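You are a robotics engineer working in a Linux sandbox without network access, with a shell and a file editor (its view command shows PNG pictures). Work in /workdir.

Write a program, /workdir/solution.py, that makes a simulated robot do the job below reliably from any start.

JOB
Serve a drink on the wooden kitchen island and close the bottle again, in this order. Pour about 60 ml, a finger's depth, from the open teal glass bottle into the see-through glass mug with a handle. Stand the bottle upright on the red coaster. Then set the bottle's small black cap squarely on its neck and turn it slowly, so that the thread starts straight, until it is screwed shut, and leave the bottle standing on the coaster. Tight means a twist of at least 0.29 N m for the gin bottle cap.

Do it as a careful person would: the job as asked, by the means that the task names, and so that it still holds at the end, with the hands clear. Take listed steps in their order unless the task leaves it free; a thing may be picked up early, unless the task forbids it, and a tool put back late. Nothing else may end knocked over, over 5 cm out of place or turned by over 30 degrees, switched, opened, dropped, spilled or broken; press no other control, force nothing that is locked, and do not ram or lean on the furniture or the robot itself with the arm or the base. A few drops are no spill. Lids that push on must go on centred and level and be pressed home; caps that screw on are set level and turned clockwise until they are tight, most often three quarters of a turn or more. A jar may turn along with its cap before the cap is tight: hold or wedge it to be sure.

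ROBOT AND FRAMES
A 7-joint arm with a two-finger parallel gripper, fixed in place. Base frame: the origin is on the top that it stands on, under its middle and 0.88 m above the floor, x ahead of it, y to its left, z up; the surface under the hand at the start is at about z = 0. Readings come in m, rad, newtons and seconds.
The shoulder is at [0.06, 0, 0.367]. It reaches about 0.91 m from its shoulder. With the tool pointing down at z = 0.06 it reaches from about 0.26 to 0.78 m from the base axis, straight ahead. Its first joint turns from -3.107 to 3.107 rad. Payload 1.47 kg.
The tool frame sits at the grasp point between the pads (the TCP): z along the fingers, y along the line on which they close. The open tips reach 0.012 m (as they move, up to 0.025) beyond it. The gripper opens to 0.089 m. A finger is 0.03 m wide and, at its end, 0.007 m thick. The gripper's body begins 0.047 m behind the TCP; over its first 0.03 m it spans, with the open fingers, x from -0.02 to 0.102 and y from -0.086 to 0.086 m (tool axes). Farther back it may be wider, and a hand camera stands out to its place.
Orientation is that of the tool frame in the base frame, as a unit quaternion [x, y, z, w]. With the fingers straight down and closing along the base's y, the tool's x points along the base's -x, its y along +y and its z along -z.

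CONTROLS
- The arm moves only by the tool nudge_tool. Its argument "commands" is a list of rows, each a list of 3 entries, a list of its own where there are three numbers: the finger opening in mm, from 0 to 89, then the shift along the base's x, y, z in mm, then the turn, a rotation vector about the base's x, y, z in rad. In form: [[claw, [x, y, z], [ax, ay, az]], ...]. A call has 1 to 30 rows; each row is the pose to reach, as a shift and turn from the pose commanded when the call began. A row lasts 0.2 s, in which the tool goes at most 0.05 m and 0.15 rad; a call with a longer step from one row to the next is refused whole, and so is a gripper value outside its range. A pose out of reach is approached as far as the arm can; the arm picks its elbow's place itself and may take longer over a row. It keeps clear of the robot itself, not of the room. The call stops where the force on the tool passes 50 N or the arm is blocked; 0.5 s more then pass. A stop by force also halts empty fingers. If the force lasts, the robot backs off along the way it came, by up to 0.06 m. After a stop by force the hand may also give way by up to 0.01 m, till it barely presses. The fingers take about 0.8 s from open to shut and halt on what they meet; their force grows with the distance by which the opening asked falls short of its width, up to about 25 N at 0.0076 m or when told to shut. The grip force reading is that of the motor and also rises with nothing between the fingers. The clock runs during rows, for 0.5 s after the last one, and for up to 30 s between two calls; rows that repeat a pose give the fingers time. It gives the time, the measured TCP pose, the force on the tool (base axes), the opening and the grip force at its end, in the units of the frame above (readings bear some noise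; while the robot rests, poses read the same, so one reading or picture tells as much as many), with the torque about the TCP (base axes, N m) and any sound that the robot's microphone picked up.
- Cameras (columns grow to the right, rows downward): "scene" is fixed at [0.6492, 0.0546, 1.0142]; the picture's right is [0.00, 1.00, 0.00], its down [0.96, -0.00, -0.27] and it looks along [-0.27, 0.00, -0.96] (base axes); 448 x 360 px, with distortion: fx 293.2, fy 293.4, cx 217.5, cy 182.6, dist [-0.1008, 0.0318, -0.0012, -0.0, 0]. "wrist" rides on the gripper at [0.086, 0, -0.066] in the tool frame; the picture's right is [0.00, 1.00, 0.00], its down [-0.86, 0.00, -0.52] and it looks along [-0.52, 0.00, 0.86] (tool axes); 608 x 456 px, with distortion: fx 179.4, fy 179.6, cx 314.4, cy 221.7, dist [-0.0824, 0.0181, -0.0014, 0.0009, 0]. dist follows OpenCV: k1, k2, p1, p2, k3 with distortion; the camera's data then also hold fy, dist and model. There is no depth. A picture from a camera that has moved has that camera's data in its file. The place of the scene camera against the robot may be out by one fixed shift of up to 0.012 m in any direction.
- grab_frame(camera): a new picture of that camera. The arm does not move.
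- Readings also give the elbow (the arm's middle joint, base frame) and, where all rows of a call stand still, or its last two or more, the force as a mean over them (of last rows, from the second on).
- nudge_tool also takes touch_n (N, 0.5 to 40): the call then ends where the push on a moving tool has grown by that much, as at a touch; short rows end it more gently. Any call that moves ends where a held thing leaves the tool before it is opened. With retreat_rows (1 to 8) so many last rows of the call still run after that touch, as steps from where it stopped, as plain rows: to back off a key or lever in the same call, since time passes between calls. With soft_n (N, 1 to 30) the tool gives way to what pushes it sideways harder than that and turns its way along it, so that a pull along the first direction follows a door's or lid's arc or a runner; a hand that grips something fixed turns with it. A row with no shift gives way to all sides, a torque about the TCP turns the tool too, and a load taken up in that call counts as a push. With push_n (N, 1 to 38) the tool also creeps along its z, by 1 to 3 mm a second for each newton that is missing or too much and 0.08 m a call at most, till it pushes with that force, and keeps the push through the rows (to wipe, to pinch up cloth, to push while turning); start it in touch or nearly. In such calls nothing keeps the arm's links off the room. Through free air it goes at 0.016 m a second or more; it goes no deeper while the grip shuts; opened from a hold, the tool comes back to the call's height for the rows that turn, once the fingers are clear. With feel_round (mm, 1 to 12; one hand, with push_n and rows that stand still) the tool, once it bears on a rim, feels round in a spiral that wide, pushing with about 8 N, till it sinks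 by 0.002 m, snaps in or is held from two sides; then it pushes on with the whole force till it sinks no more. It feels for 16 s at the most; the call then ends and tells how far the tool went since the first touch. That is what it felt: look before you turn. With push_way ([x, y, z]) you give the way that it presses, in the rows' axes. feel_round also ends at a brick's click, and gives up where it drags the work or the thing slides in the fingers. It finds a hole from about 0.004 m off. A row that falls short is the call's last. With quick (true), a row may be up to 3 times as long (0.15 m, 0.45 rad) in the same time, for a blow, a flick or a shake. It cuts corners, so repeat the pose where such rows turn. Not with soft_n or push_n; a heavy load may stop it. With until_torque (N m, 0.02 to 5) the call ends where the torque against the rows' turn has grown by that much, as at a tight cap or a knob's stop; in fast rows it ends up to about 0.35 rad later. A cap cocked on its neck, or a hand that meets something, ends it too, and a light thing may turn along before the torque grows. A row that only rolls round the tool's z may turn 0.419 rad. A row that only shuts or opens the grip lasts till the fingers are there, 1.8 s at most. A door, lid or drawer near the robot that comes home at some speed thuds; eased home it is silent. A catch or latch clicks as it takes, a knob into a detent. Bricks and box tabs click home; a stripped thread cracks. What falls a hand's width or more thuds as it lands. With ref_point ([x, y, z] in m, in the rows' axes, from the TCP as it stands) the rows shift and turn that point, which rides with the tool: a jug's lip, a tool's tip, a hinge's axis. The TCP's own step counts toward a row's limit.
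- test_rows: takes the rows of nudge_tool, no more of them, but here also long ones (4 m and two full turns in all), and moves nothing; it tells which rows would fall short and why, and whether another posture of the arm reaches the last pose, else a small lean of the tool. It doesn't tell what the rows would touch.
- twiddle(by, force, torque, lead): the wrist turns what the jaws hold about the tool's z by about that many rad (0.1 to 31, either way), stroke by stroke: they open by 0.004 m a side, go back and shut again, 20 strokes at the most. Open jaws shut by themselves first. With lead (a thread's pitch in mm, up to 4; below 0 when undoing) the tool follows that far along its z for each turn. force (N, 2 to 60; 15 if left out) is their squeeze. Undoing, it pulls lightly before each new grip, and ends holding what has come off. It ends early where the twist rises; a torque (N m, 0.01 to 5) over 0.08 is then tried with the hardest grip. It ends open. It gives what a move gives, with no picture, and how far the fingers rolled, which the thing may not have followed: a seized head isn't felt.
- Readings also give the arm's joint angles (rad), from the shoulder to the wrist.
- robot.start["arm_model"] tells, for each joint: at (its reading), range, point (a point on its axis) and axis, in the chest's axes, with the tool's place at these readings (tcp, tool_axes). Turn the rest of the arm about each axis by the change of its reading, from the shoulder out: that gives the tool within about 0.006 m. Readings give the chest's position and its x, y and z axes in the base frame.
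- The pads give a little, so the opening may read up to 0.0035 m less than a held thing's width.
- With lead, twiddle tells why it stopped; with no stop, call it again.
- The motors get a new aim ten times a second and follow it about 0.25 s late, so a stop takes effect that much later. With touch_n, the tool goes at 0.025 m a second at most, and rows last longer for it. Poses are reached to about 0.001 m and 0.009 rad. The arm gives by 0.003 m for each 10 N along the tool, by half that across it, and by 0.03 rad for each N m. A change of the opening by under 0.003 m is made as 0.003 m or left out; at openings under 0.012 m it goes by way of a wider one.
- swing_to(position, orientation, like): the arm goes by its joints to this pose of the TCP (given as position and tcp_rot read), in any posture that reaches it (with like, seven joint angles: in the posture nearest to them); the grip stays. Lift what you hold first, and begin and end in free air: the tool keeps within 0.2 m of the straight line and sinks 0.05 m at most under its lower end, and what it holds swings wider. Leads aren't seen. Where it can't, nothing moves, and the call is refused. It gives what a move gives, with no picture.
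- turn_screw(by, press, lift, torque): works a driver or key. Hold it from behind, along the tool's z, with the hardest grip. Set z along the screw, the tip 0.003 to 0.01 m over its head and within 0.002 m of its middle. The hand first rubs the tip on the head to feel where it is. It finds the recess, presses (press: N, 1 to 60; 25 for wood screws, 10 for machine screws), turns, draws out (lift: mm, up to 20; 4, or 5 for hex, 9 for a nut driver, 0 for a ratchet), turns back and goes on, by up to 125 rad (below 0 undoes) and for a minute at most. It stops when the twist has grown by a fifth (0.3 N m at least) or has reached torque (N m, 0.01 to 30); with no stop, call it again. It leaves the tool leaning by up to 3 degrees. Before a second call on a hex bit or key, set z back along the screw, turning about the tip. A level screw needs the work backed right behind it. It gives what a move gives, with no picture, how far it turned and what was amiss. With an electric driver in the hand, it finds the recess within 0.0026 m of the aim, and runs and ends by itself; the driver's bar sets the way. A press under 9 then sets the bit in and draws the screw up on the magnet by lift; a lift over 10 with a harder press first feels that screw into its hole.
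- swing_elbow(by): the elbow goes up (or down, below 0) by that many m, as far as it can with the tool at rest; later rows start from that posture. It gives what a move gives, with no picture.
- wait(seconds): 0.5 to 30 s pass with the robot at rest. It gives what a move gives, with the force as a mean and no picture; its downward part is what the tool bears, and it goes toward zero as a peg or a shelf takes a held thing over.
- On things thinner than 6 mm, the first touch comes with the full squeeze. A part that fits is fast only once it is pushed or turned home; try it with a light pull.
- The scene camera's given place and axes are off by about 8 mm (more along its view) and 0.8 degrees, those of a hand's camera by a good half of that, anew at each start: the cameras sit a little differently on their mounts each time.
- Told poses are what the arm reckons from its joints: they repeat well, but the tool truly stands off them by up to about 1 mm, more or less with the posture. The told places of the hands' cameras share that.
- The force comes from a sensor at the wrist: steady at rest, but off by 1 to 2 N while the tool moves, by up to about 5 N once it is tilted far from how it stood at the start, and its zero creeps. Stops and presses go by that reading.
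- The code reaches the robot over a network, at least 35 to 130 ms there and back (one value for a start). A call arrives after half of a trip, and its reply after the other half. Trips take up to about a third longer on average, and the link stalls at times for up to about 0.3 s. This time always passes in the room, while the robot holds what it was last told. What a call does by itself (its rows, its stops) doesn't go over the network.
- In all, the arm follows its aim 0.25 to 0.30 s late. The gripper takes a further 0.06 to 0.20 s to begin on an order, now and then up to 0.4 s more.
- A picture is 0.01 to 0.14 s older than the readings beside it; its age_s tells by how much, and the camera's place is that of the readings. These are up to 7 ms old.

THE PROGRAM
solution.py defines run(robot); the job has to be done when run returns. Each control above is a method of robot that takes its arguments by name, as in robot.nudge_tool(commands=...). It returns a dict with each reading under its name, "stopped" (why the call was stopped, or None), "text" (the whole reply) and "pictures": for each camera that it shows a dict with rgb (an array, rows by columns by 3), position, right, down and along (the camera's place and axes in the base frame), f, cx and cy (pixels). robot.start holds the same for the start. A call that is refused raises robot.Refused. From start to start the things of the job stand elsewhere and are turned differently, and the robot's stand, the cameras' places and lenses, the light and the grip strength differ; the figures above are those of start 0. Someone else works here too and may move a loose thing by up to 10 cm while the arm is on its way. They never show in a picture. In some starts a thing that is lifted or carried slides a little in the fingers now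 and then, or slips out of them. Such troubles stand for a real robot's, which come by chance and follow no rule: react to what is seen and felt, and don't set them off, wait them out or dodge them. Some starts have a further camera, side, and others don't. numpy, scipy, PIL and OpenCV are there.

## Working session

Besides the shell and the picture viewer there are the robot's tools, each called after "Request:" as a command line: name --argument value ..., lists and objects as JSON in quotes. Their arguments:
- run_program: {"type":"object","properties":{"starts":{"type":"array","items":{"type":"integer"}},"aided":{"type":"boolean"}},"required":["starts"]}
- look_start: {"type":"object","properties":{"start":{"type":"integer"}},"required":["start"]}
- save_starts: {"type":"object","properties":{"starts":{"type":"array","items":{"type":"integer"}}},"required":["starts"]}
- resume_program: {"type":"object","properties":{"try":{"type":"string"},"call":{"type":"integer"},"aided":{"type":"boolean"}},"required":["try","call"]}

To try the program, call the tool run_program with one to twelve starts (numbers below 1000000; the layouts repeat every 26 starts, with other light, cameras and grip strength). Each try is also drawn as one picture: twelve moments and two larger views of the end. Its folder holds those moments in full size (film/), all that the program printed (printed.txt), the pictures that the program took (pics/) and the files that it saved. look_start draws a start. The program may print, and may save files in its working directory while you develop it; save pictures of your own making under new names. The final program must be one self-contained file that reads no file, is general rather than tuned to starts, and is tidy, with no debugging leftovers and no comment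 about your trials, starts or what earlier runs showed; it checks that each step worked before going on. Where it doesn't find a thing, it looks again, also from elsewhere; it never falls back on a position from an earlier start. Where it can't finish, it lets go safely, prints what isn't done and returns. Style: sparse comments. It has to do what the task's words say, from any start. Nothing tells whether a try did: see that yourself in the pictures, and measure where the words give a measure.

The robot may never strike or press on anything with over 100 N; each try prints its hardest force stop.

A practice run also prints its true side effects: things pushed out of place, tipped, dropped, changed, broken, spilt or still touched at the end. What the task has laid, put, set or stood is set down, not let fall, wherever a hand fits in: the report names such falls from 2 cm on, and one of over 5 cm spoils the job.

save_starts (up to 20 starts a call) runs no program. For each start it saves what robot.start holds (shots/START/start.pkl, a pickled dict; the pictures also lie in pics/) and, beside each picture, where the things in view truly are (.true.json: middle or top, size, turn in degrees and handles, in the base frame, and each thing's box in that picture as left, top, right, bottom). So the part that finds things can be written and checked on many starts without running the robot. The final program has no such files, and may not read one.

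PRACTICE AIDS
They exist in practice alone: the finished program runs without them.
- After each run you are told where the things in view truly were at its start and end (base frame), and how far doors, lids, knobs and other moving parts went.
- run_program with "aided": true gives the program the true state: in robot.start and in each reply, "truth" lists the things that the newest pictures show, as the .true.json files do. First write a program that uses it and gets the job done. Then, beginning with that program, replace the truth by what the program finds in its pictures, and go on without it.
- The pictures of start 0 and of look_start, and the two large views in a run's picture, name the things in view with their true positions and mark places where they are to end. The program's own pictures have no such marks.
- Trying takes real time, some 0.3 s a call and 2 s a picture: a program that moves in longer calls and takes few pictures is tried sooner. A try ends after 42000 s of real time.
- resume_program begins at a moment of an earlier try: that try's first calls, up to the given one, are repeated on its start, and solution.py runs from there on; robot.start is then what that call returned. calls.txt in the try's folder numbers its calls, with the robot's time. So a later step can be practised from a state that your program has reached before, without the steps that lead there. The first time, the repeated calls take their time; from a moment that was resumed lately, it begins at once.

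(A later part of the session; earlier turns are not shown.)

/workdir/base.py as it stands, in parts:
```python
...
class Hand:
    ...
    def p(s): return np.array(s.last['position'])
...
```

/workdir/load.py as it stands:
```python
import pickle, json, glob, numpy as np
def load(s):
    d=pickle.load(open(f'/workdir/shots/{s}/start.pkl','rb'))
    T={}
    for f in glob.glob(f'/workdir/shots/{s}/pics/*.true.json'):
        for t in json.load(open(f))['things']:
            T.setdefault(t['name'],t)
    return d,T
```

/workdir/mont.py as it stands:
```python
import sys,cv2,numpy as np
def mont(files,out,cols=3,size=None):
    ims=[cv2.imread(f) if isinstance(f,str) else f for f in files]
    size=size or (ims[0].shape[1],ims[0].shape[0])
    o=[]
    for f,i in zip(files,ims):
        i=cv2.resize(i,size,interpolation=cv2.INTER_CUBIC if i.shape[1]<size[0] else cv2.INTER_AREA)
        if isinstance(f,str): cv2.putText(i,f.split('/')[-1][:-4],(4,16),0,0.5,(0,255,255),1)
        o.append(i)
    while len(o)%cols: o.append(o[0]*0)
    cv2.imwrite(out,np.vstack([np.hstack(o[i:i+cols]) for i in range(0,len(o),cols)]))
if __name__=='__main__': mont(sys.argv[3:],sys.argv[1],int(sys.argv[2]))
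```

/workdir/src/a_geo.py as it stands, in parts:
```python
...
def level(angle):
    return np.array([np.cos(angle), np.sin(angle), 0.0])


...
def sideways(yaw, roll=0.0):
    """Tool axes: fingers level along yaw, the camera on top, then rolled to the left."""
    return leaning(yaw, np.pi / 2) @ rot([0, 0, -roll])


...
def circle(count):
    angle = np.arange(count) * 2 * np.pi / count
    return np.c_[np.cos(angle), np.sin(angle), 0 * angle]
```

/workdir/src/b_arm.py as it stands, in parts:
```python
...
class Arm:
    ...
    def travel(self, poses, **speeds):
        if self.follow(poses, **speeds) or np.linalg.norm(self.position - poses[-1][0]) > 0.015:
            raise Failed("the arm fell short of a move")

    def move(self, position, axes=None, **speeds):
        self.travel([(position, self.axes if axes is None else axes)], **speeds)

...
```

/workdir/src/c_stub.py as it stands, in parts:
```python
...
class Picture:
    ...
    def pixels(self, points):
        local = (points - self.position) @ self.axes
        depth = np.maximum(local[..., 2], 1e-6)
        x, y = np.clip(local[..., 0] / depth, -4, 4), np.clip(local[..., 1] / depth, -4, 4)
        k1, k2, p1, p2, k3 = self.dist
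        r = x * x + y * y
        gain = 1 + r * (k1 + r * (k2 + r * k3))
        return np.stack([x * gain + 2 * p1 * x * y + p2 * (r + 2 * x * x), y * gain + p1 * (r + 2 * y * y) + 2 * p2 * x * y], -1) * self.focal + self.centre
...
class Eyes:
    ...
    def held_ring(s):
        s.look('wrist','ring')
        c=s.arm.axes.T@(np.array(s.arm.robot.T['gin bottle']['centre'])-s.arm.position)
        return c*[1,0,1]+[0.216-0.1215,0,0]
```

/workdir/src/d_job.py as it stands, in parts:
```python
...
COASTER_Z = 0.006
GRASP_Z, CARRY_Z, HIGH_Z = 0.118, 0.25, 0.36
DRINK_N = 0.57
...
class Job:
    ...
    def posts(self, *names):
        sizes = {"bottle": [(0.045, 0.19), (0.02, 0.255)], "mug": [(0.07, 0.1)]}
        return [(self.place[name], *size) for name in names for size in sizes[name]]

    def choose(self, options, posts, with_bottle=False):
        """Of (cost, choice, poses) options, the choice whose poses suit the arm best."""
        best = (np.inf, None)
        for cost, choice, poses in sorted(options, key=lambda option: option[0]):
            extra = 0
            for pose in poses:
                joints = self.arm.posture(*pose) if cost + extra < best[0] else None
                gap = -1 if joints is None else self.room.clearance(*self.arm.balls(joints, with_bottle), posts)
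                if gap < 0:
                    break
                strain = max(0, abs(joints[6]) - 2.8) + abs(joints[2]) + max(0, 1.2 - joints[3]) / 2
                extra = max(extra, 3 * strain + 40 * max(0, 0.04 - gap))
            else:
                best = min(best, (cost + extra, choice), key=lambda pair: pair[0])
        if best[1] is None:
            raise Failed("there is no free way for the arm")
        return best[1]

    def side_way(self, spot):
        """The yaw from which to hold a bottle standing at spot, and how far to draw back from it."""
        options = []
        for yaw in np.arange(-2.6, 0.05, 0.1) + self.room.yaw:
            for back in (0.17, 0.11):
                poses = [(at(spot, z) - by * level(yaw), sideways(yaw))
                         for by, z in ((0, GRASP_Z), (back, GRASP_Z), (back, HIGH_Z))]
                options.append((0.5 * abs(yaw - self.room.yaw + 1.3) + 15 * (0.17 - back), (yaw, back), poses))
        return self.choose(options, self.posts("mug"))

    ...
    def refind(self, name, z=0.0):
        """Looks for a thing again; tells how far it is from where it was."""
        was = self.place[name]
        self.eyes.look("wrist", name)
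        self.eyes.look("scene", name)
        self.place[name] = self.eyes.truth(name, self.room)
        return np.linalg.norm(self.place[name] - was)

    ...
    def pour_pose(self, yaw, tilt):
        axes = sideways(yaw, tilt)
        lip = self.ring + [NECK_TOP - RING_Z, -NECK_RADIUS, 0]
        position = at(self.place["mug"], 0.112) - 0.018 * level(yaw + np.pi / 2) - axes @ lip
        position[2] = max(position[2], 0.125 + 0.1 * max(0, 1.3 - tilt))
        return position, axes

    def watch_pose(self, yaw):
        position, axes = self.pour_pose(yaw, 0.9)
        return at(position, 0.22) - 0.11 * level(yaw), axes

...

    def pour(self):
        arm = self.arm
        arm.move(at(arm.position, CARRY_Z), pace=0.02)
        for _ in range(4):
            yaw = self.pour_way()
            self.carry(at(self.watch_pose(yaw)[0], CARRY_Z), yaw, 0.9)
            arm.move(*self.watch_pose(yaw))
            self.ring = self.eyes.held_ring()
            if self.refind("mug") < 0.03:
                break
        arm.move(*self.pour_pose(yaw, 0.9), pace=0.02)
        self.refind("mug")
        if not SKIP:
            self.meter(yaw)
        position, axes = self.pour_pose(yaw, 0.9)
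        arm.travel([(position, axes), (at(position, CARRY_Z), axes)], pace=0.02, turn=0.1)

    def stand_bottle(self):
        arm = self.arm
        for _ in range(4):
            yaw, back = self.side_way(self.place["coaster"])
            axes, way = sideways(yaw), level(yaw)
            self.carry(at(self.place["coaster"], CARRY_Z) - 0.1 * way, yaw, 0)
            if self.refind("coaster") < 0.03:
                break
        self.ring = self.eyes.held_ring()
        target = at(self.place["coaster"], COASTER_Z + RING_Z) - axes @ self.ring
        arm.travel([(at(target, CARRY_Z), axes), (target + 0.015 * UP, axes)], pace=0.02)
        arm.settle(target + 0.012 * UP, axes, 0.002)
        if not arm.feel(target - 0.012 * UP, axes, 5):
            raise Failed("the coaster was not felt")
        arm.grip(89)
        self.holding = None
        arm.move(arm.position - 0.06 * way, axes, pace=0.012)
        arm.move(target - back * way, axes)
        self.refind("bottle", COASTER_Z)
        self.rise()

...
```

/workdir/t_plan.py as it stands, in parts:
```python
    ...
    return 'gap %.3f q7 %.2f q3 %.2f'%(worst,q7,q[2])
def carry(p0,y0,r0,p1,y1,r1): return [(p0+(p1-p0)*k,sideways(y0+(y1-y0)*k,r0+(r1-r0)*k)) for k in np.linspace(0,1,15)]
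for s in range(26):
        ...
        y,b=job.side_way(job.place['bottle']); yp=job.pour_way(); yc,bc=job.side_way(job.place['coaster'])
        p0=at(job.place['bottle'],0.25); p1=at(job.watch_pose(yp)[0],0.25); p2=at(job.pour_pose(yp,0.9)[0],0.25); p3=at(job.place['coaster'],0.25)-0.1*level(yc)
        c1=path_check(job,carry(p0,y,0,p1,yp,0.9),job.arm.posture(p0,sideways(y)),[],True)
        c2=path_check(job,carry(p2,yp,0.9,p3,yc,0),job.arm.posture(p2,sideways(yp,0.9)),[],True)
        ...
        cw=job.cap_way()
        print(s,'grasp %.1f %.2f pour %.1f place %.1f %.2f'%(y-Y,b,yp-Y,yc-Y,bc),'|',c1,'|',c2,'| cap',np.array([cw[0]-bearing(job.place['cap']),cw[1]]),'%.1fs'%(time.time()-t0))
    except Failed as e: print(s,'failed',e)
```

```bash
cd /workdir && ls runs/009_start3/pics runs/008_start6/pics; python3 mont.py view/m.png 3 runs/005_start0/pics/{012,018,021,029,046}_wrist.png runs/005_start0/pics/047_scene.png
```

```text
runs/008_start6/pics:
000_scene.json
000_scene.png
000_wrist.json
000_wrist.png
005_wrist.json
005_wrist.png
006_scene.json
006_scene.png
008_wrist.json
008_wrist.png
013_wrist.json
013_wrist.png
017_wrist.json
017_wrist.png
022_wrist.json
022_wrist.png
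025_wrist.json
025_wrist.png
034_wrist.json
034_wrist.png
040_wrist.json
040_wrist.png
044_wrist.json
044_wrist.png
047_wrist.json
047_wrist.png
050_wrist.json
050_wrist.png
055_wrist.json
055_wrist.png

runs/009_start3/pics:
056_wrist.json
056_wrist.png
058_wrist.json
058_wrist.png
061_wrist.json
061_wrist.png
082_wrist.json
082_wrist.png
```

View /workdir/view/m.png

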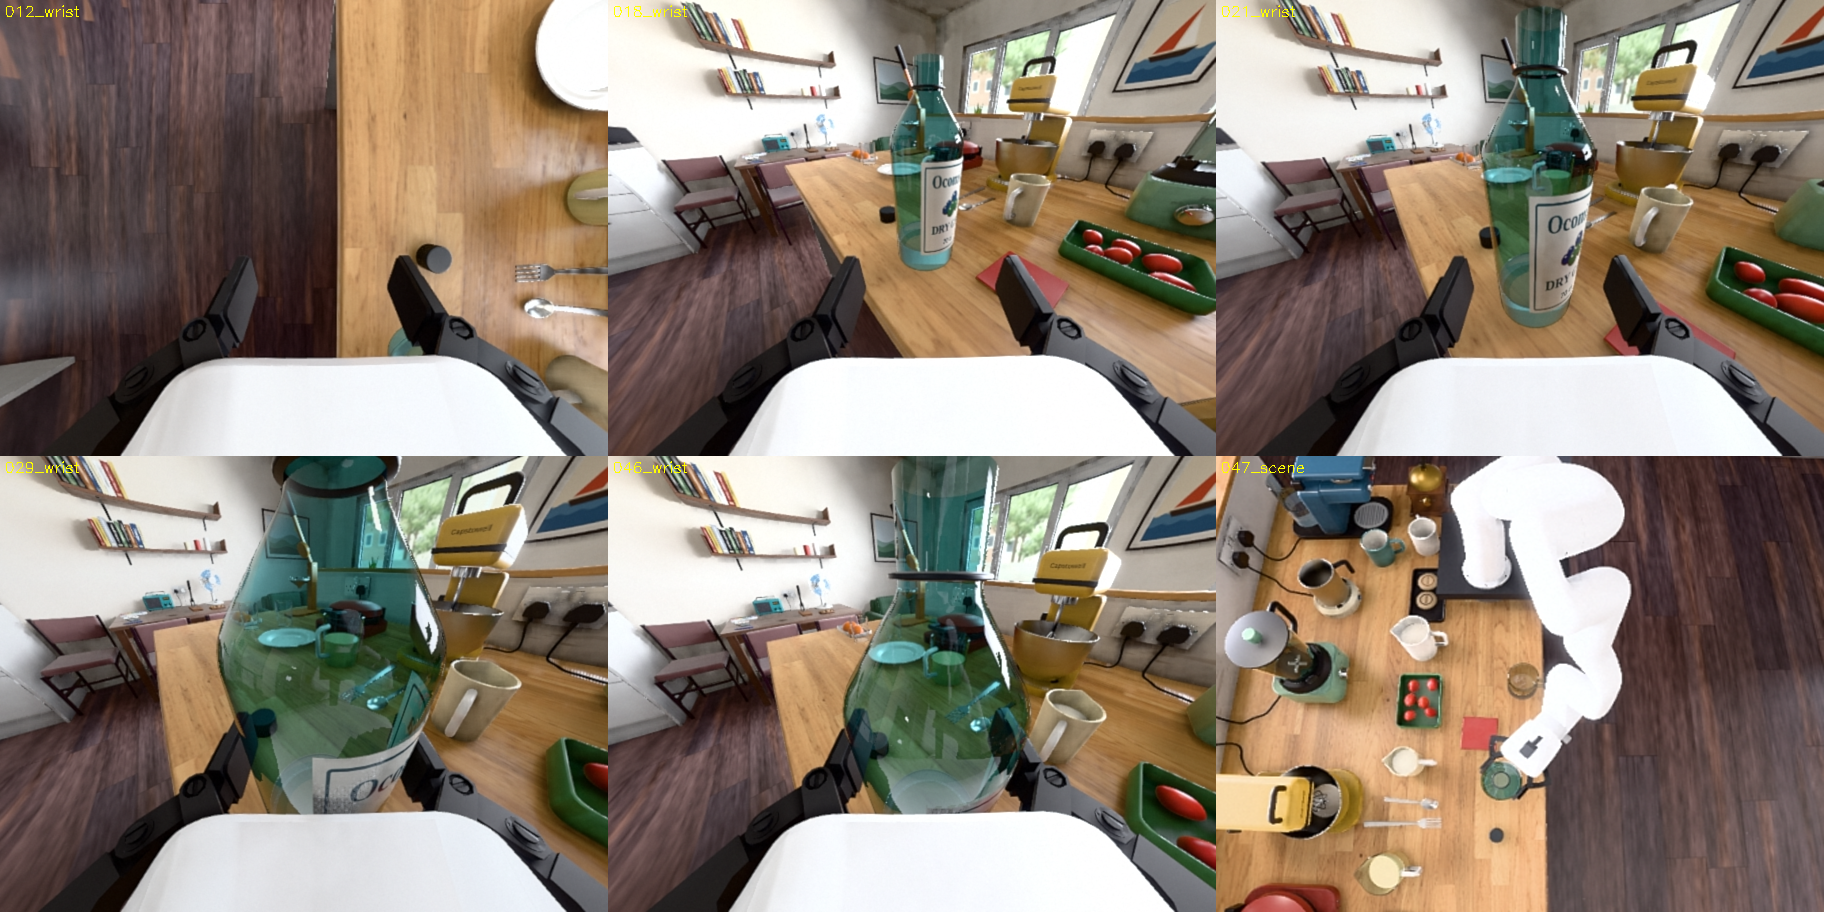

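```bash
cd /workdir && cat > t_fing.py <<'EOF'
for f in ('a_geo','b_arm','c_stub'): exec(open(f'src/{f}.py').read())
from load import load
tiles=[]
for s in (0,1,3,5,6,9):
    d,T=load(s); p=d['pictures']['wrist']; P=Picture(p)
    R=Rotation.from_quat(d['tcp_rot']).as_matrix(); t=np.array(d['position'])
    print(s,np.round(R.T@(P.position-t),4),np.round(R.T@P.axes[:,2],3),d['gripper_width'],P.focal,P.centre)
    x0,y0,W,H,Z=160,220,310,150,3
    im=cv2.resize((255*(p['rgb'][y0:y0+H,x0:x0+W]/255.)**0.6).astype(np.uint8),None,fx=Z,fy=Z,interpolation=cv2.INTER_CUBIC)
    for sg in (1,-1):
        for q in ([0.015,0.0445,0.012],[-0.015,0.0445,0.012],[0.015,0.0515,0.012],[-0.015,0.0445,-0.02],[0.015,0.0445,-0.02]):
            uv=(P.pixels(t+R@(np.array(q)*[1,sg,1]))-[x0,y0]+0.5)*Z
            cv2.circle(im,tuple(int(v) for v in uv),2,(255,0,0),-1)
    tiles.append(im)
cv2.imwrite('view/m.png',np.vstack([np.hstack(tiles[i:i+2]) for i in (0,2,4)])[...,::-1])
EOF
python3 t_fing.py
```

```text
0 [ 0.0862 -0.0006 -0.0658] [-0.518  0.001  0.856] 0.0889 [179.4 179.6] [314.4 221.7]
1 [ 0.0869  0.0003 -0.0664] [-0.516 -0.001  0.856] 0.0887 [179.4 179.6] [314.4 221.7]
3 [ 0.0858  0.0005 -0.0661] [-0.517 -0.     0.856] 0.0888 [179.4 179.6] [314.4 221.7]
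5 [ 0.086   0.0006 -0.0657] [-0.518  0.001  0.856] 0.0889 [179.4 179.6] [314.4 221.7]
6 [ 0.0859 -0.0003 -0.0662] [-0.518  0.     0.856] 0.0889 [179.4 179.6] [314.4 221.7]
9 [ 0.0861  0.0004 -0.0662] [-0.516  0.001  0.856] 0.0888 [179.4 179.6] [314.4 221.7]
```

View /workdir/view/m.png

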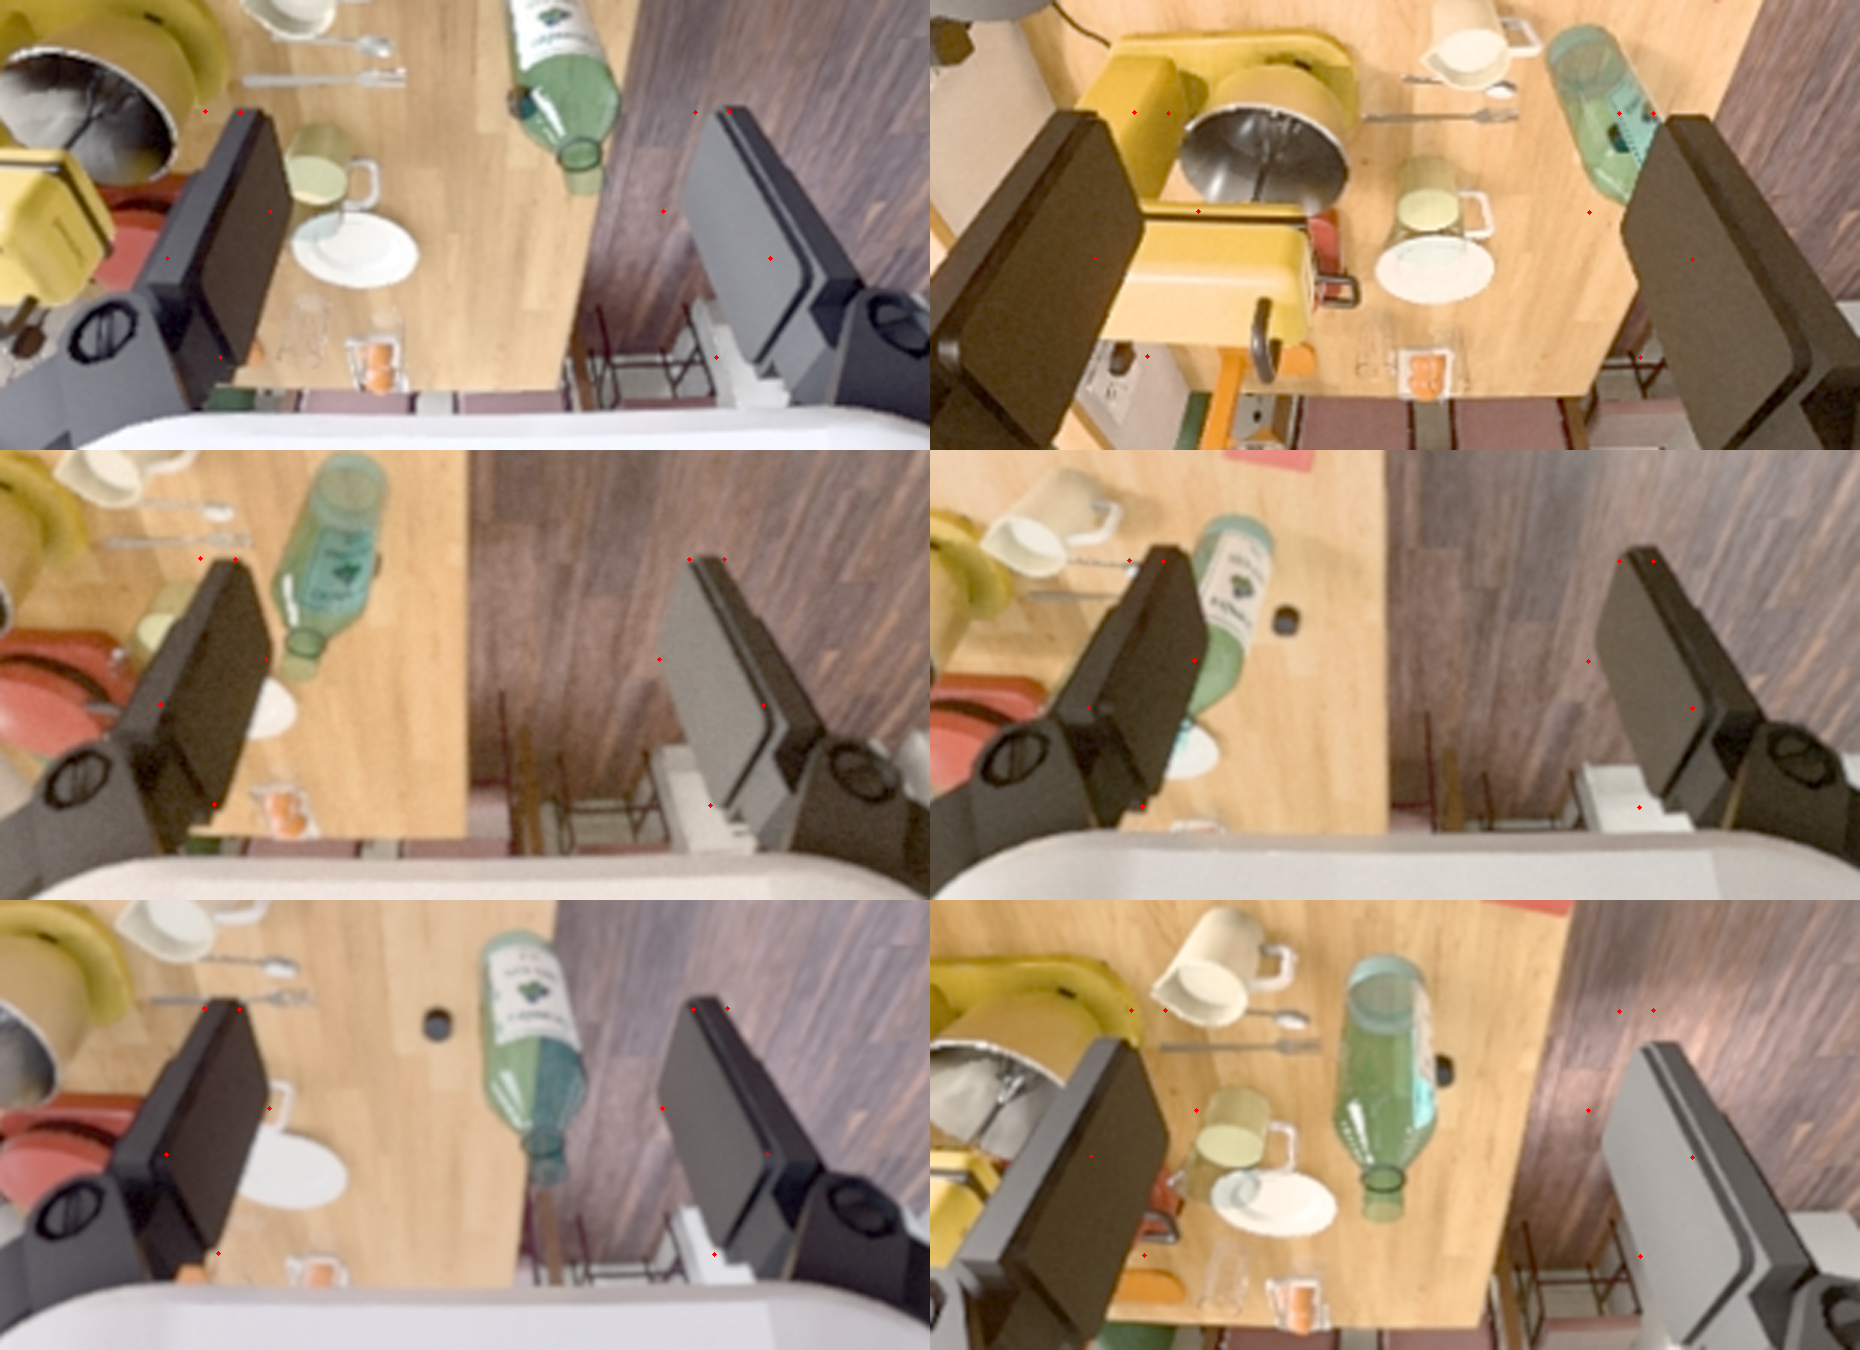

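```bash
cd /workdir && python3 - <<'EOF'
import cv2,numpy as np
t=[cv2.resize(cv2.imread(f'shots/{s}/pics/000_wrist.png')[200:],None,fx=0.6,fy=0.6,interpolation=cv2.INTER_AREA) for s in range(40)]
for s,i in enumerate(t): cv2.putText(i,str(s),(5,15),0,0.5,(0,255,255),1)
cv2.imwrite('view/m.png',np.vstack([np.hstack(t[i:i+5]) for i in range(0,40,5)]))
EOF
```

```text
(no output)
```

View /workdir/view/m.png

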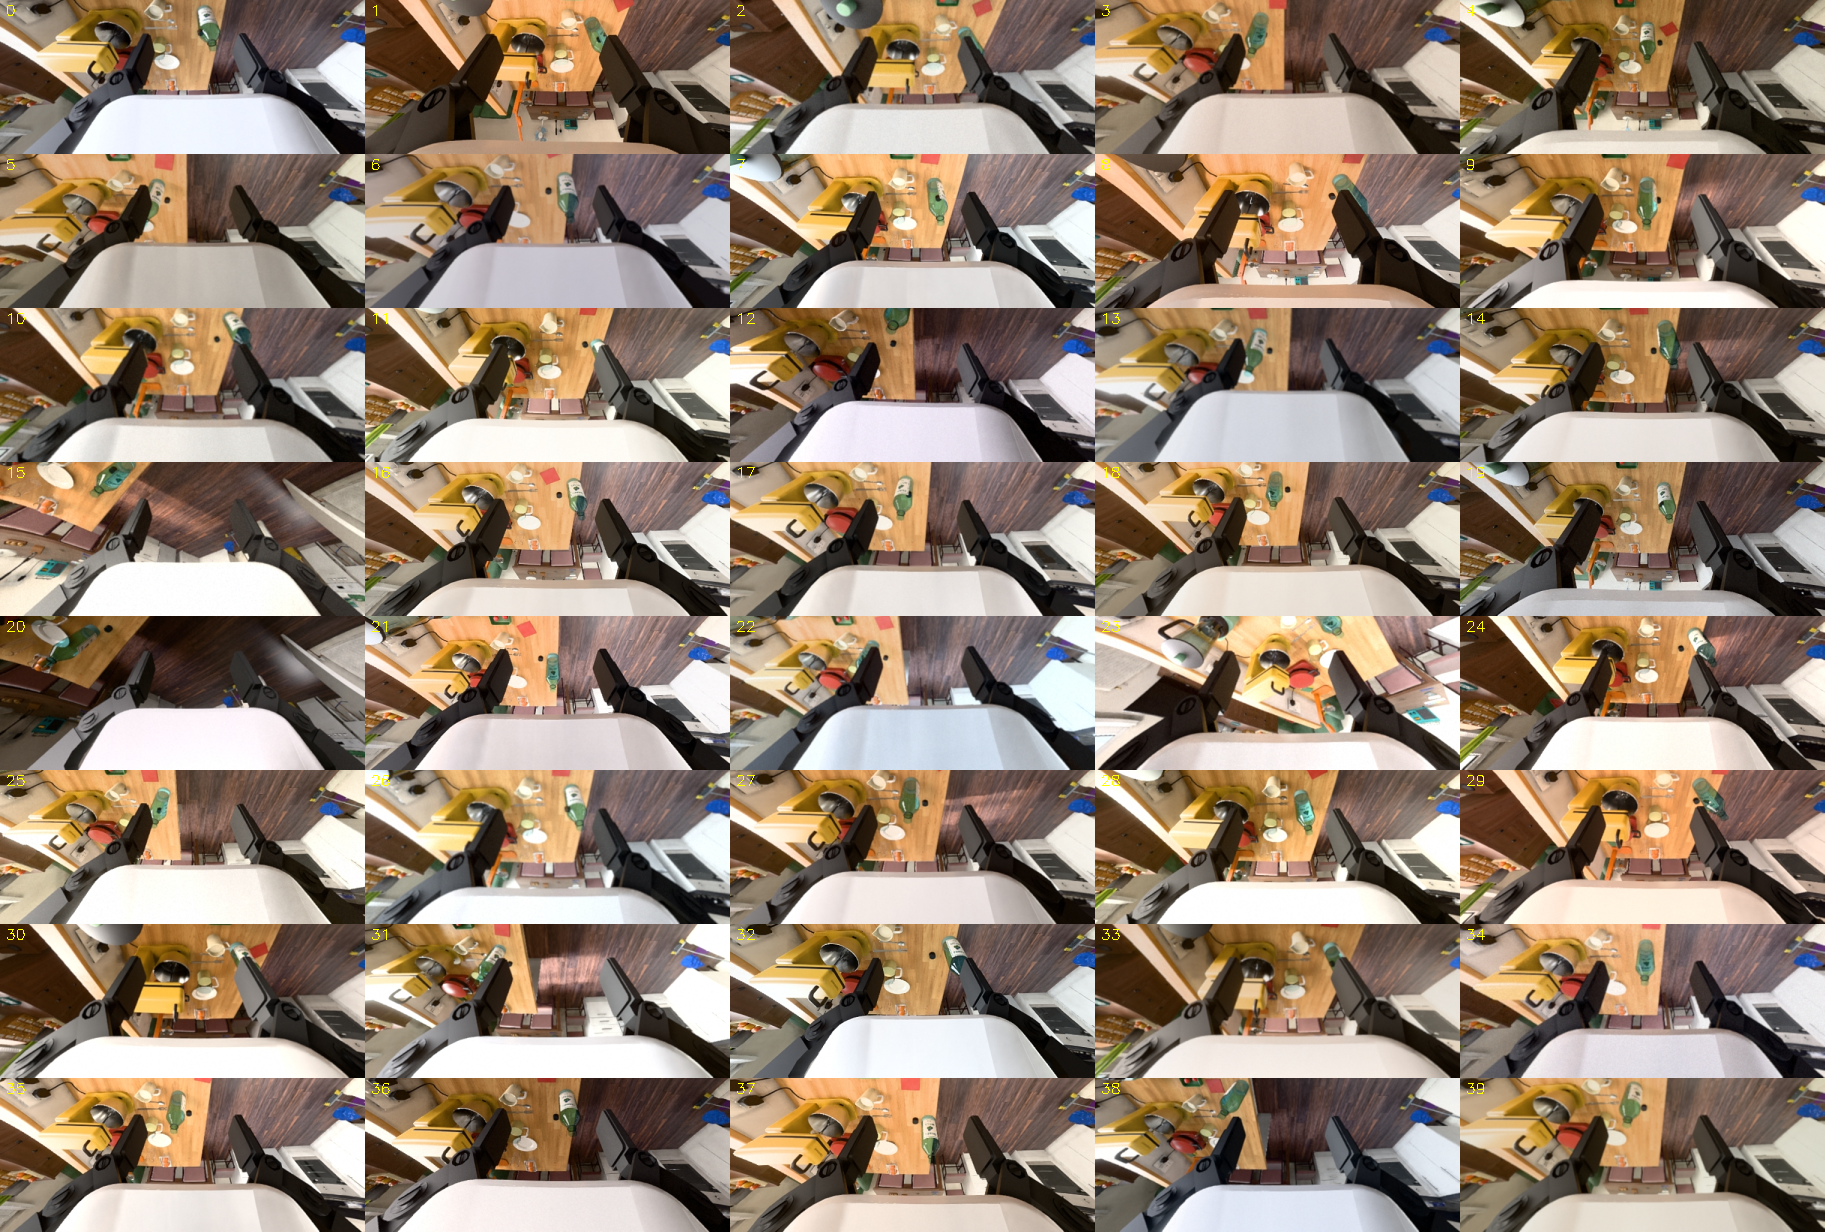

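```bash
cd /workdir && python3 - <<'EOF'
import re
s=open('src/d_job.py').read()
s=s.replace("GRASP_Z, CARRY_Z, HIGH_Z = 0.118, 0.25, 0.36","GRASP_Z, CARRY_Z, HIGH_Z = 0.118, 0.27, 0.36")
s=s.replace('''"mug": [(0.07, 0.1)]}''','''"mug": [(0.04, 0.1), (0.06, 0.085)]}''')
s=s.replace("if gap < 0:\n","if gap < -0.01:\n")
s=s.replace("for back in (0.17, 0.11):","for back in (0.17, 0.12, 0.075):")
old=s[s.index("    def watch_pose"):s.index("    def pour(self)")]
new='''    def watch_pose(self):
        """A pose on the way to the mug from which the wrist camera sees it beside the bottle."""
        options = []
        for turn in np.arange(-3.0, -1.5, 0.1):
            for back in (0.1, 0.05):
                yaw = self.room.yaw + turn
                position = at(self.place["mug"], 0.24) - 0.1 * level(yaw + np.pi / 2) - back * level(yaw)
                options.append((abs(turn + 2.6) + 6 * (0.1 - back), (position, yaw), [(position, sideways(yaw, 0.9))]))
        return self.choose(options, [], with_bottle=True)

    def carry(self, position, yaw, roll):
        """Takes the bottle to another pose, the wrist going straight."""
        axes = self.arm.axes
        yaw0 = yaw + (np.arctan2(axes[1, 2], axes[0, 2]) - yaw + np.pi) % (2 * np.pi) - np.pi
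        start = np.r_[self.arm.position - 0.27 * level(yaw0), yaw0, np.arctan2(axes[2, 1], axes[2, 0])]
        way = np.linspace(start, np.r_[position - 0.27 * level(yaw), yaw, roll], 7)[1:]
        self.arm.travel([(step[:3] + 0.27 * level(step[3]), sideways(*step[3:])) for step in way], pace=0.025, turn=0.1)

    def pour_way(self):
        options = [(abs(turn + 2.6), yaw, [self.pour_pose(yaw, tilt) for tilt in (1.3, 1.8, 0.9)])
                   for turn in np.arange(-3.6, -1.9, 0.1) for yaw in [turn + self.room.yaw]]
        return self.choose(options, [], with_bottle=True)

'''
s=s.replace(old,new)
old=s[s.index("        for _ in range(4):\n            yaw = self.pour_way()"):s.index("        if not SKIP")]
new='''        for _ in range(4):
            self.carry(*self.watch_pose(), 0.9)
            self.ring = self.eyes.held_ring()
            if self.refind("mug") < 0.03:
                break
        yaw = self.pour_way()
        self.carry(at(self.pour_pose(yaw, 0.9)[0], 0.24), yaw, 0.9)
        arm.move(*self.pour_pose(yaw, 0.9), pace=0.02)
        self.refind("mug")
'''
s=s.replace(old,new)
open('src/d_job.py','w').write(s)
s=open('t_plan.py').read()
s=s.replace("def carry(p0,y0,r0,p1,y1,r1): return [(p0+(p1-p0)*k,sideways(y0+(y1-y0)*k,r0+(r1-r0)*k)) for k in np.linspace(0,1,15)]",
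"def carry(p0,y0,r0,p1,y1,r1): return [(s[:3]+0.27*level(s[3]),sideways(*s[3:])) for s in np.linspace(np.r_[p0-0.27*level(y0),y0,r0],np.r_[p1-0.27*level(y1),y1,r1],15)]")
s=s.replace("p0=at(job.place['bottle'],0.25); p1=at(job.watch_pose(yp)[0],0.25); p2=at(job.pour_pose(yp,0.9)[0],0.25); p3=at(job.place['coaster'],0.25)-0.1*level(yc)",
"p0=at(job.place['bottle'],CARRY_Z); p1,yw=job.watch_pose(); p2=at(job.pour_pose(yp,0.9)[0],CARRY_Z); p3=at(job.place['coaster'],CARRY_Z)-min(bc,0.1)*level(yc)")
s=s.replace("carry(p0,y,0,p1,yp,0.9)","carry(p0,y,0,p1,yw,0.9)+carry(p1,yw,0.9,at(p2,0.24),yp,0.9)")
s=s.replace("print(s,'grasp","print(s,'watch %.1f'%(yw-Y),'grasp")
open('t_plan.py','w').write(s)
EOF
sed -i 's/self.carry(at(self.place\["coaster"\], CARRY_Z) - 0.1 \* way, yaw, 0)/self.carry(at(self.place["coaster"], CARRY_Z) - min(back, 0.1) * way, yaw, 0)/' src/d_job.py; python3 t_plan.py
```

```text
0 watch -2.0 grasp -1.2 0.17 pour -2.6 place -1.6 0.17 | gap 0.090 q7 2.47 q3 0.06 | gap 0.122 q7 2.47 q3 -0.26 | cap [0.  0.2] 0.2s
1 watch -2.6 grasp -1.3 0.17 pour -2.7 place -1.2 0.17 | gap 0.008 q7 2.47 q3 0.11 | gap 0.079 q7 2.54 q3 -0.13 | cap [0.  0.2] 0.1s
2 watch -2.3 grasp -1.2 0.17 pour -2.6 place -1.4 0.17 | gap 0.039 q7 2.46 q3 0.14 | gap 0.083 q7 2.51 q3 -0.23 | cap [0.  0.2] 0.1s
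3 watch -2.6 grasp -1.2 0.17 pour -2.8 place -1.2 0.17 | gap 0.076 q7 2.53 q3 0.05 | gap 0.068 q7 2.52 q3 -0.19 | cap [0.  0.2] 0.1s
4 watch -2.6 grasp -1.3 0.17 pour -2.9 place -1.1 0.17 | gap 0.016 q7 2.48 q3 0.10 | gap 0.080 q7 2.39 q3 -0.22 | cap [1.  0.2] 0.1s
5 watch -2.6 grasp -1.2 0.17 pour -3.0 place -1.4 0.17 | gap 0.032 q7 2.48 q3 0.02 | gap 0.077 q7 2.54 q3 -0.08 | cap [0.  0.2] 0.1s
6 watch -2.6 grasp -1.0 0.17 pour -3.3 place -1.4 0.17 | gap 0.056 q7 2.48 q3 -0.06 | gap 0.048 q7 2.55 q3 -0.24 | cap [0.  0.2] 0.1s
7 watch -2.6 grasp -1.2 0.17 pour -2.9 place -1.6 0.17 | gap 0.070 q7 2.48 q3 0.05 | gap 0.091 q7 2.54 q3 -0.23 | cap [0.  0.2] 0.1s
8 watch -2.6 grasp -1.1 0.17 pour -2.9 place -1.3 0.17 | gap 0.077 q7 2.47 q3 0.00 | gap 0.090 q7 2.54 q3 -0.06 | cap [0.  0.2] 0.1s
9 watch -2.5 grasp -1.3 0.17 pour -2.7 place -1.2 0.17 | gap 0.028 q7 2.46 q3 0.10 | gap 0.093 q7 2.54 q3 -0.10 | cap [0.  0.2] 0.1s
10 watch -2.6 grasp -1.1 0.17 pour -3.1 place -1.5 0.17 | gap 0.069 q7 2.50 q3 -0.04 | gap 0.077 q7 2.54 q3 -0.21 | cap [0.  0.2] 0.1s
11 watch -2.4 grasp -0.8 0.17 pour -2.7 place -1.4 0.17 | gap 0.069 q7 2.45 q3 0.08 | gap 0.078 q7 2.50 q3 -0.27 | cap [0.  0.2] 0.1s
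12 watch -2.2 grasp -1.4 0.17 pour -2.6 place -1.7 0.17 | gap 0.082 q7 2.57 q3 0.04 | gap 0.100 q7 2.47 q3 -0.29 | cap [0.  0.2] 0.2s
13 watch -2.4 grasp -1.2 0.17 pour -2.7 place -1.5 0.17 | gap 0.049 q7 2.49 q3 0.10 | gap 0.081 q7 2.50 q3 -0.29 | cap [0.  0.2] 0.1s
14 watch -2.1 grasp -1.1 0.17 pour -2.6 place -1.8 0.17 | gap 0.106 q7 2.53 q3 0.01 | gap 0.120 q7 2.45 q3 -0.27 | cap [0.  0.2] 0.2s
15 watch -2.6 grasp -1.2 0.17 pour -2.6 place -1.9 0.17 | gap 0.049 q7 2.47 q3 0.20 | gap 0.049 q7 2.58 q3 -0.35 | cap [0.   0.35] 0.1s
16 watch -2.6 grasp -1.0 0.17 pour -3.1 place -1.3 0.17 | gap 0.064 q7 2.44 q3 -0.01 | gap 0.078 q7 2.43 q3 -0.29 | cap [-1.    0.35] 0.1s
17 watch -2.6 grasp -1.2 0.17 pour -3.1 place -1.9 0.17 | gap 0.068 q7 2.50 q3 0.01 | gap 0.081 q7 2.57 q3 -0.28 | cap [0.  0.2] 0.1s
18 watch -2.6 grasp -1.2 0.17 pour -3.0 place -1.4 0.17 | gap 0.027 q7 2.55 q3 0.10 | gap 0.065 q7 2.51 q3 -0.35 | cap [-0.5  0.2] 0.1s
19 watch -2.4 grasp -1.2 0.17 pour -2.7 place -2.1 0.17 | gap 0.071 q7 2.47 q3 0.07 | gap 0.084 q7 2.55 q3 -0.40 | cap [0.  0.2] 0.2s
20 watch -2.6 grasp -0.7 0.17 pour -2.9 place -1.5 0.17 | gap -0.019 q7 2.39 q3 0.13 | gap 0.048 q7 2.60 q3 -0.02 | cap [0.   0.35] 0.3s
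21 watch -2.6 grasp -0.8 0.17 pour -3.1 place -1.4 0.17 | gap 0.058 q7 2.38 q3 -0.02 | gap 0.061 q7 2.56 q3 -0.13 | cap [-0.5  0.2] 0.1s
22 watch -2.6 grasp -1.3 0.17 pour -2.9 place -1.4 0.17 | gap 0.010 q7 2.45 q3 0.06 | gap 0.091 q7 2.56 q3 -0.05 | cap [0.  0.2] 0.1s
23 watch -2.6 grasp -1.2 0.17 pour -3.5 place -1.4 0.17 | gap 0.002 q7 2.48 q3 -0.12 | gap 0.020 q7 2.57 q3 -0.06 | cap [0.   0.35] 0.1s
24 watch -2.4 grasp -1.0 0.17 pour -2.6 place -1.6 0.17 | gap 0.096 q7 2.46 q3 0.03 | gap 0.112 q7 2.49 q3 -0.16 | cap [0.  0.2] 0.2s
25 watch -2.2 grasp -1.1 0.17 pour -2.6 place -1.5 0.17 | gap 0.079 q7 2.49 q3 0.05 | gap 0.096 q7 2.49 q3 -0.23 | cap [0.  0.2] 0.1s
```

```bash
cd /workdir && python3 - <<'EOF'
s=open('src/d_job.py').read()
old=s[s.index("    def carry"):s.index("    def pour_way")]
new='''    def carry(self, position, yaw, roll):
        """Takes the bottle to another pose, turning it about the point that suits the arm."""
        axes, options = self.arm.axes, []
        yaw0 = yaw + (np.arctan2(axes[1, 2], axes[0, 2]) - yaw + np.pi) % (2 * np.pi) - np.pi
        for lever in (0.0, 0.1, 0.2, 0.3):
            start = np.r_[self.arm.position - lever * level(yaw0), yaw0, np.arctan2(axes[2, 1], axes[2, 0])]
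            poses = [(step[:3] + lever * level(step[3]), sideways(*step[3:]))
                     for step in np.linspace(start, np.r_[position - lever * level(yaw), yaw, roll], 7)[1:]]
            options.append((lever, poses, poses[:-1]))
        self.arm.travel(self.choose(options, [], with_bottle=True), pace=0.025, turn=0.1)

'''
s=s.replace(old,new)
open('src/d_job.py','w').write(s)
EOF
cat > build.sh <<'EOF'
cat src/a_geo.py src/b_arm.py src/c_stub.py src/d_job.py src/z_log.py > solution.py
EOF
sh build.sh
```

```text
(no output)
```

Request:
run_program --starts '[1,14]' --aided true

```text
start 1: the program ran to its end; ended at 172 s after 133 calls; force stops 0; side effects: none; picture: runs/017_start1/film.png
truly, at the start (base frame, m): gin bottle middle [0.646, -0.046, 0.122], turned 177.0 degrees; glass mug middle [0.314, 0.067, 0.05], turned -57.0 degrees; coaster middle [0.514, 0.102, 0.003], turned -146.0 degrees; blender lid middle [0.35, -0.45, 0.3], turned 180.0 degrees; blender jug middle [0.325, -0.45, 0.203], turned -180.0 degrees; blender rotor middle [0.35, -0.45, 0.127], turned to -0.0 degrees (shut 0.0, open 360.0); milk jug middle [0.26, -0.162, 0.065], turned 90.0 degrees; blender speed dial middle [0.35, -0.362, 0.048], turned to 0.0 degrees (shut 0.0, open 120.0); mixer head middle [0.69, -0.441, 0.247], turned to -0.0 degrees (shut 0.0, open 52.0); jug blender middle [0.35, -0.45, 0.067], turned 180.0 degrees; strawberry middle [0.378, -0.189, 0.017], turned 1.0 degrees; strawberry middle [0.417, -0.195, 0.017], turned -13.0 degrees; strawberry middle [0.425, -0.161, 0.016], turned 22.0 degrees; strawberry middle [0.461, -0.194, 0.016], turned -20.0 degrees; strawberry middle [0.373, -0.139, 0.015], turned -3.0 degrees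; punnet middle [0.42, -0.17, 0.015], turned 0.0 degrees
truly, at the end (base frame, m): gin bottle middle [0.516, 0.098, 0.127], turned 140.0 degrees; glass mug middle [0.314, 0.067, 0.05], turned -57.0 degrees; coaster middle [0.515, 0.102, 0.003], turned -147.0 degrees; gin bottle cap middle [0.516, 0.098, 0.24], turned 61.0 degrees; strawberry middle [0.452, -0.141, 0.015], turned -105.0 degrees; cream jug middle [0.59, -0.173, 0.045], turned 90.0 degrees; strawberry middle [0.425, -0.161, 0.016], turned 22.0 degrees; strawberry middle [0.373, -0.139, 0.015], turned -3.0 degrees; punnet middle [0.42, -0.17, 0.015], turned 0.0 degrees; strawberry middle [0.461, -0.194, 0.016], turned -20.0 degrees; strawberry middle [0.417, -0.195, 0.017], turned -13.0 degrees; strawberry middle [0.378, -0.189, 0.017], turned 1.0 degrees; teaspoon middle [0.69, -0.18, 0.004], turned 85.0 degrees
truly, parts that move: blender rotor turns from 0 (shut) to 360 (open) degrees: -0 at the start, -0 to -0 on the way, -0 at the end; blender speed dial turns from 0 (shut) to 120 (open) degrees: 0 at the start, 0 to 0 on the way, 0 at the end; mixer head turns from 0 (shut) to 52 (open) degrees: -0 at the start, -0 to -0 on the way, -0 at the end; mixer whisk turns from 0 (shut) to 360 (open) degrees: -0 at the start, -0 to -0 on the way, -0 at the end

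start 14: the program ran to its end; ended at 139 s after 107 calls; force stops 0; side effects: none; picture: runs/017_start14/film.png
truly, at the start (base frame, m): gin bottle middle [0.603, 0.084, 0.122], turned 32.0 degrees; glass mug middle [0.388, 0.07, 0.05], turned -28.0 degrees; coaster middle [0.487, -0.049, 0.003], turned -88.0 degrees; milk jug middle [0.26, -0.162, 0.065], turned 90.0 degrees; strawberry middle [0.373, -0.139, 0.015], turned -3.0 degrees; strawberry middle [0.452, -0.141, 0.015], turned -105.0 degrees; strawberry middle [0.425, -0.161, 0.016], turned 22.0 degrees; strawberry middle [0.378, -0.189, 0.017], turned 1.0 degrees; punnet middle [0.42, -0.17, 0.015], turned 0.0 degrees; strawberry middle [0.417, -0.195, 0.017], turned -13.0 degrees; strawberry middle [0.461, -0.194, 0.016], turned -20.0 degrees
truly, at the end (base frame, m): gin bottle middle [0.486, -0.049, 0.127], turned -63.0 degrees; glass mug middle [0.388, 0.07, 0.05], turned -28.0 degrees; coaster middle [0.487, -0.049, 0.003], turned -90.0 degrees; gin bottle cap middle [0.486, -0.049, 0.24], turned 27.0 degrees; strawberry middle [0.452, -0.141, 0.015], turned -105.0 degrees; cream jug middle [0.59, -0.173, 0.045], turned 90.0 degrees; strawberry middle [0.425, -0.161, 0.016], turned 22.0 degrees; strawberry middle [0.461, -0.194, 0.016], turned -20.0 degrees; punnet middle [0.42, -0.17, 0.015], turned 0.0 degrees; strawberry middle [0.417, -0.195, 0.017], turned -13.0 degrees; strawberry middle [0.378, -0.189, 0.017], turned 1.0 degrees; milk jug middle [0.26, -0.162, 0.065], turned 90.0 degrees; teaspoon middle [0.69, -0.18, 0.004], turned 85.0 degrees; blender lid middle [0.35, -0.45, 0.3], turned 180.0 degrees; fork middle [0.745, -0.2, 0.002], turned 92.0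 degrees; blender speed dial middle [0.35, -0.362, 0.048], turned to 0.0 degrees (shut 0.0, open 120.0)
truly, parts that move: blender speed dial turns from 0 (shut) to 120 (open) degrees: 0 at the start, 0 to 0 on the way, 0 at the end; mixer whisk turns from 0 (shut) to 360 (open) degrees: -0 at the start, -0 to -0 on the way, -0 at the end
```

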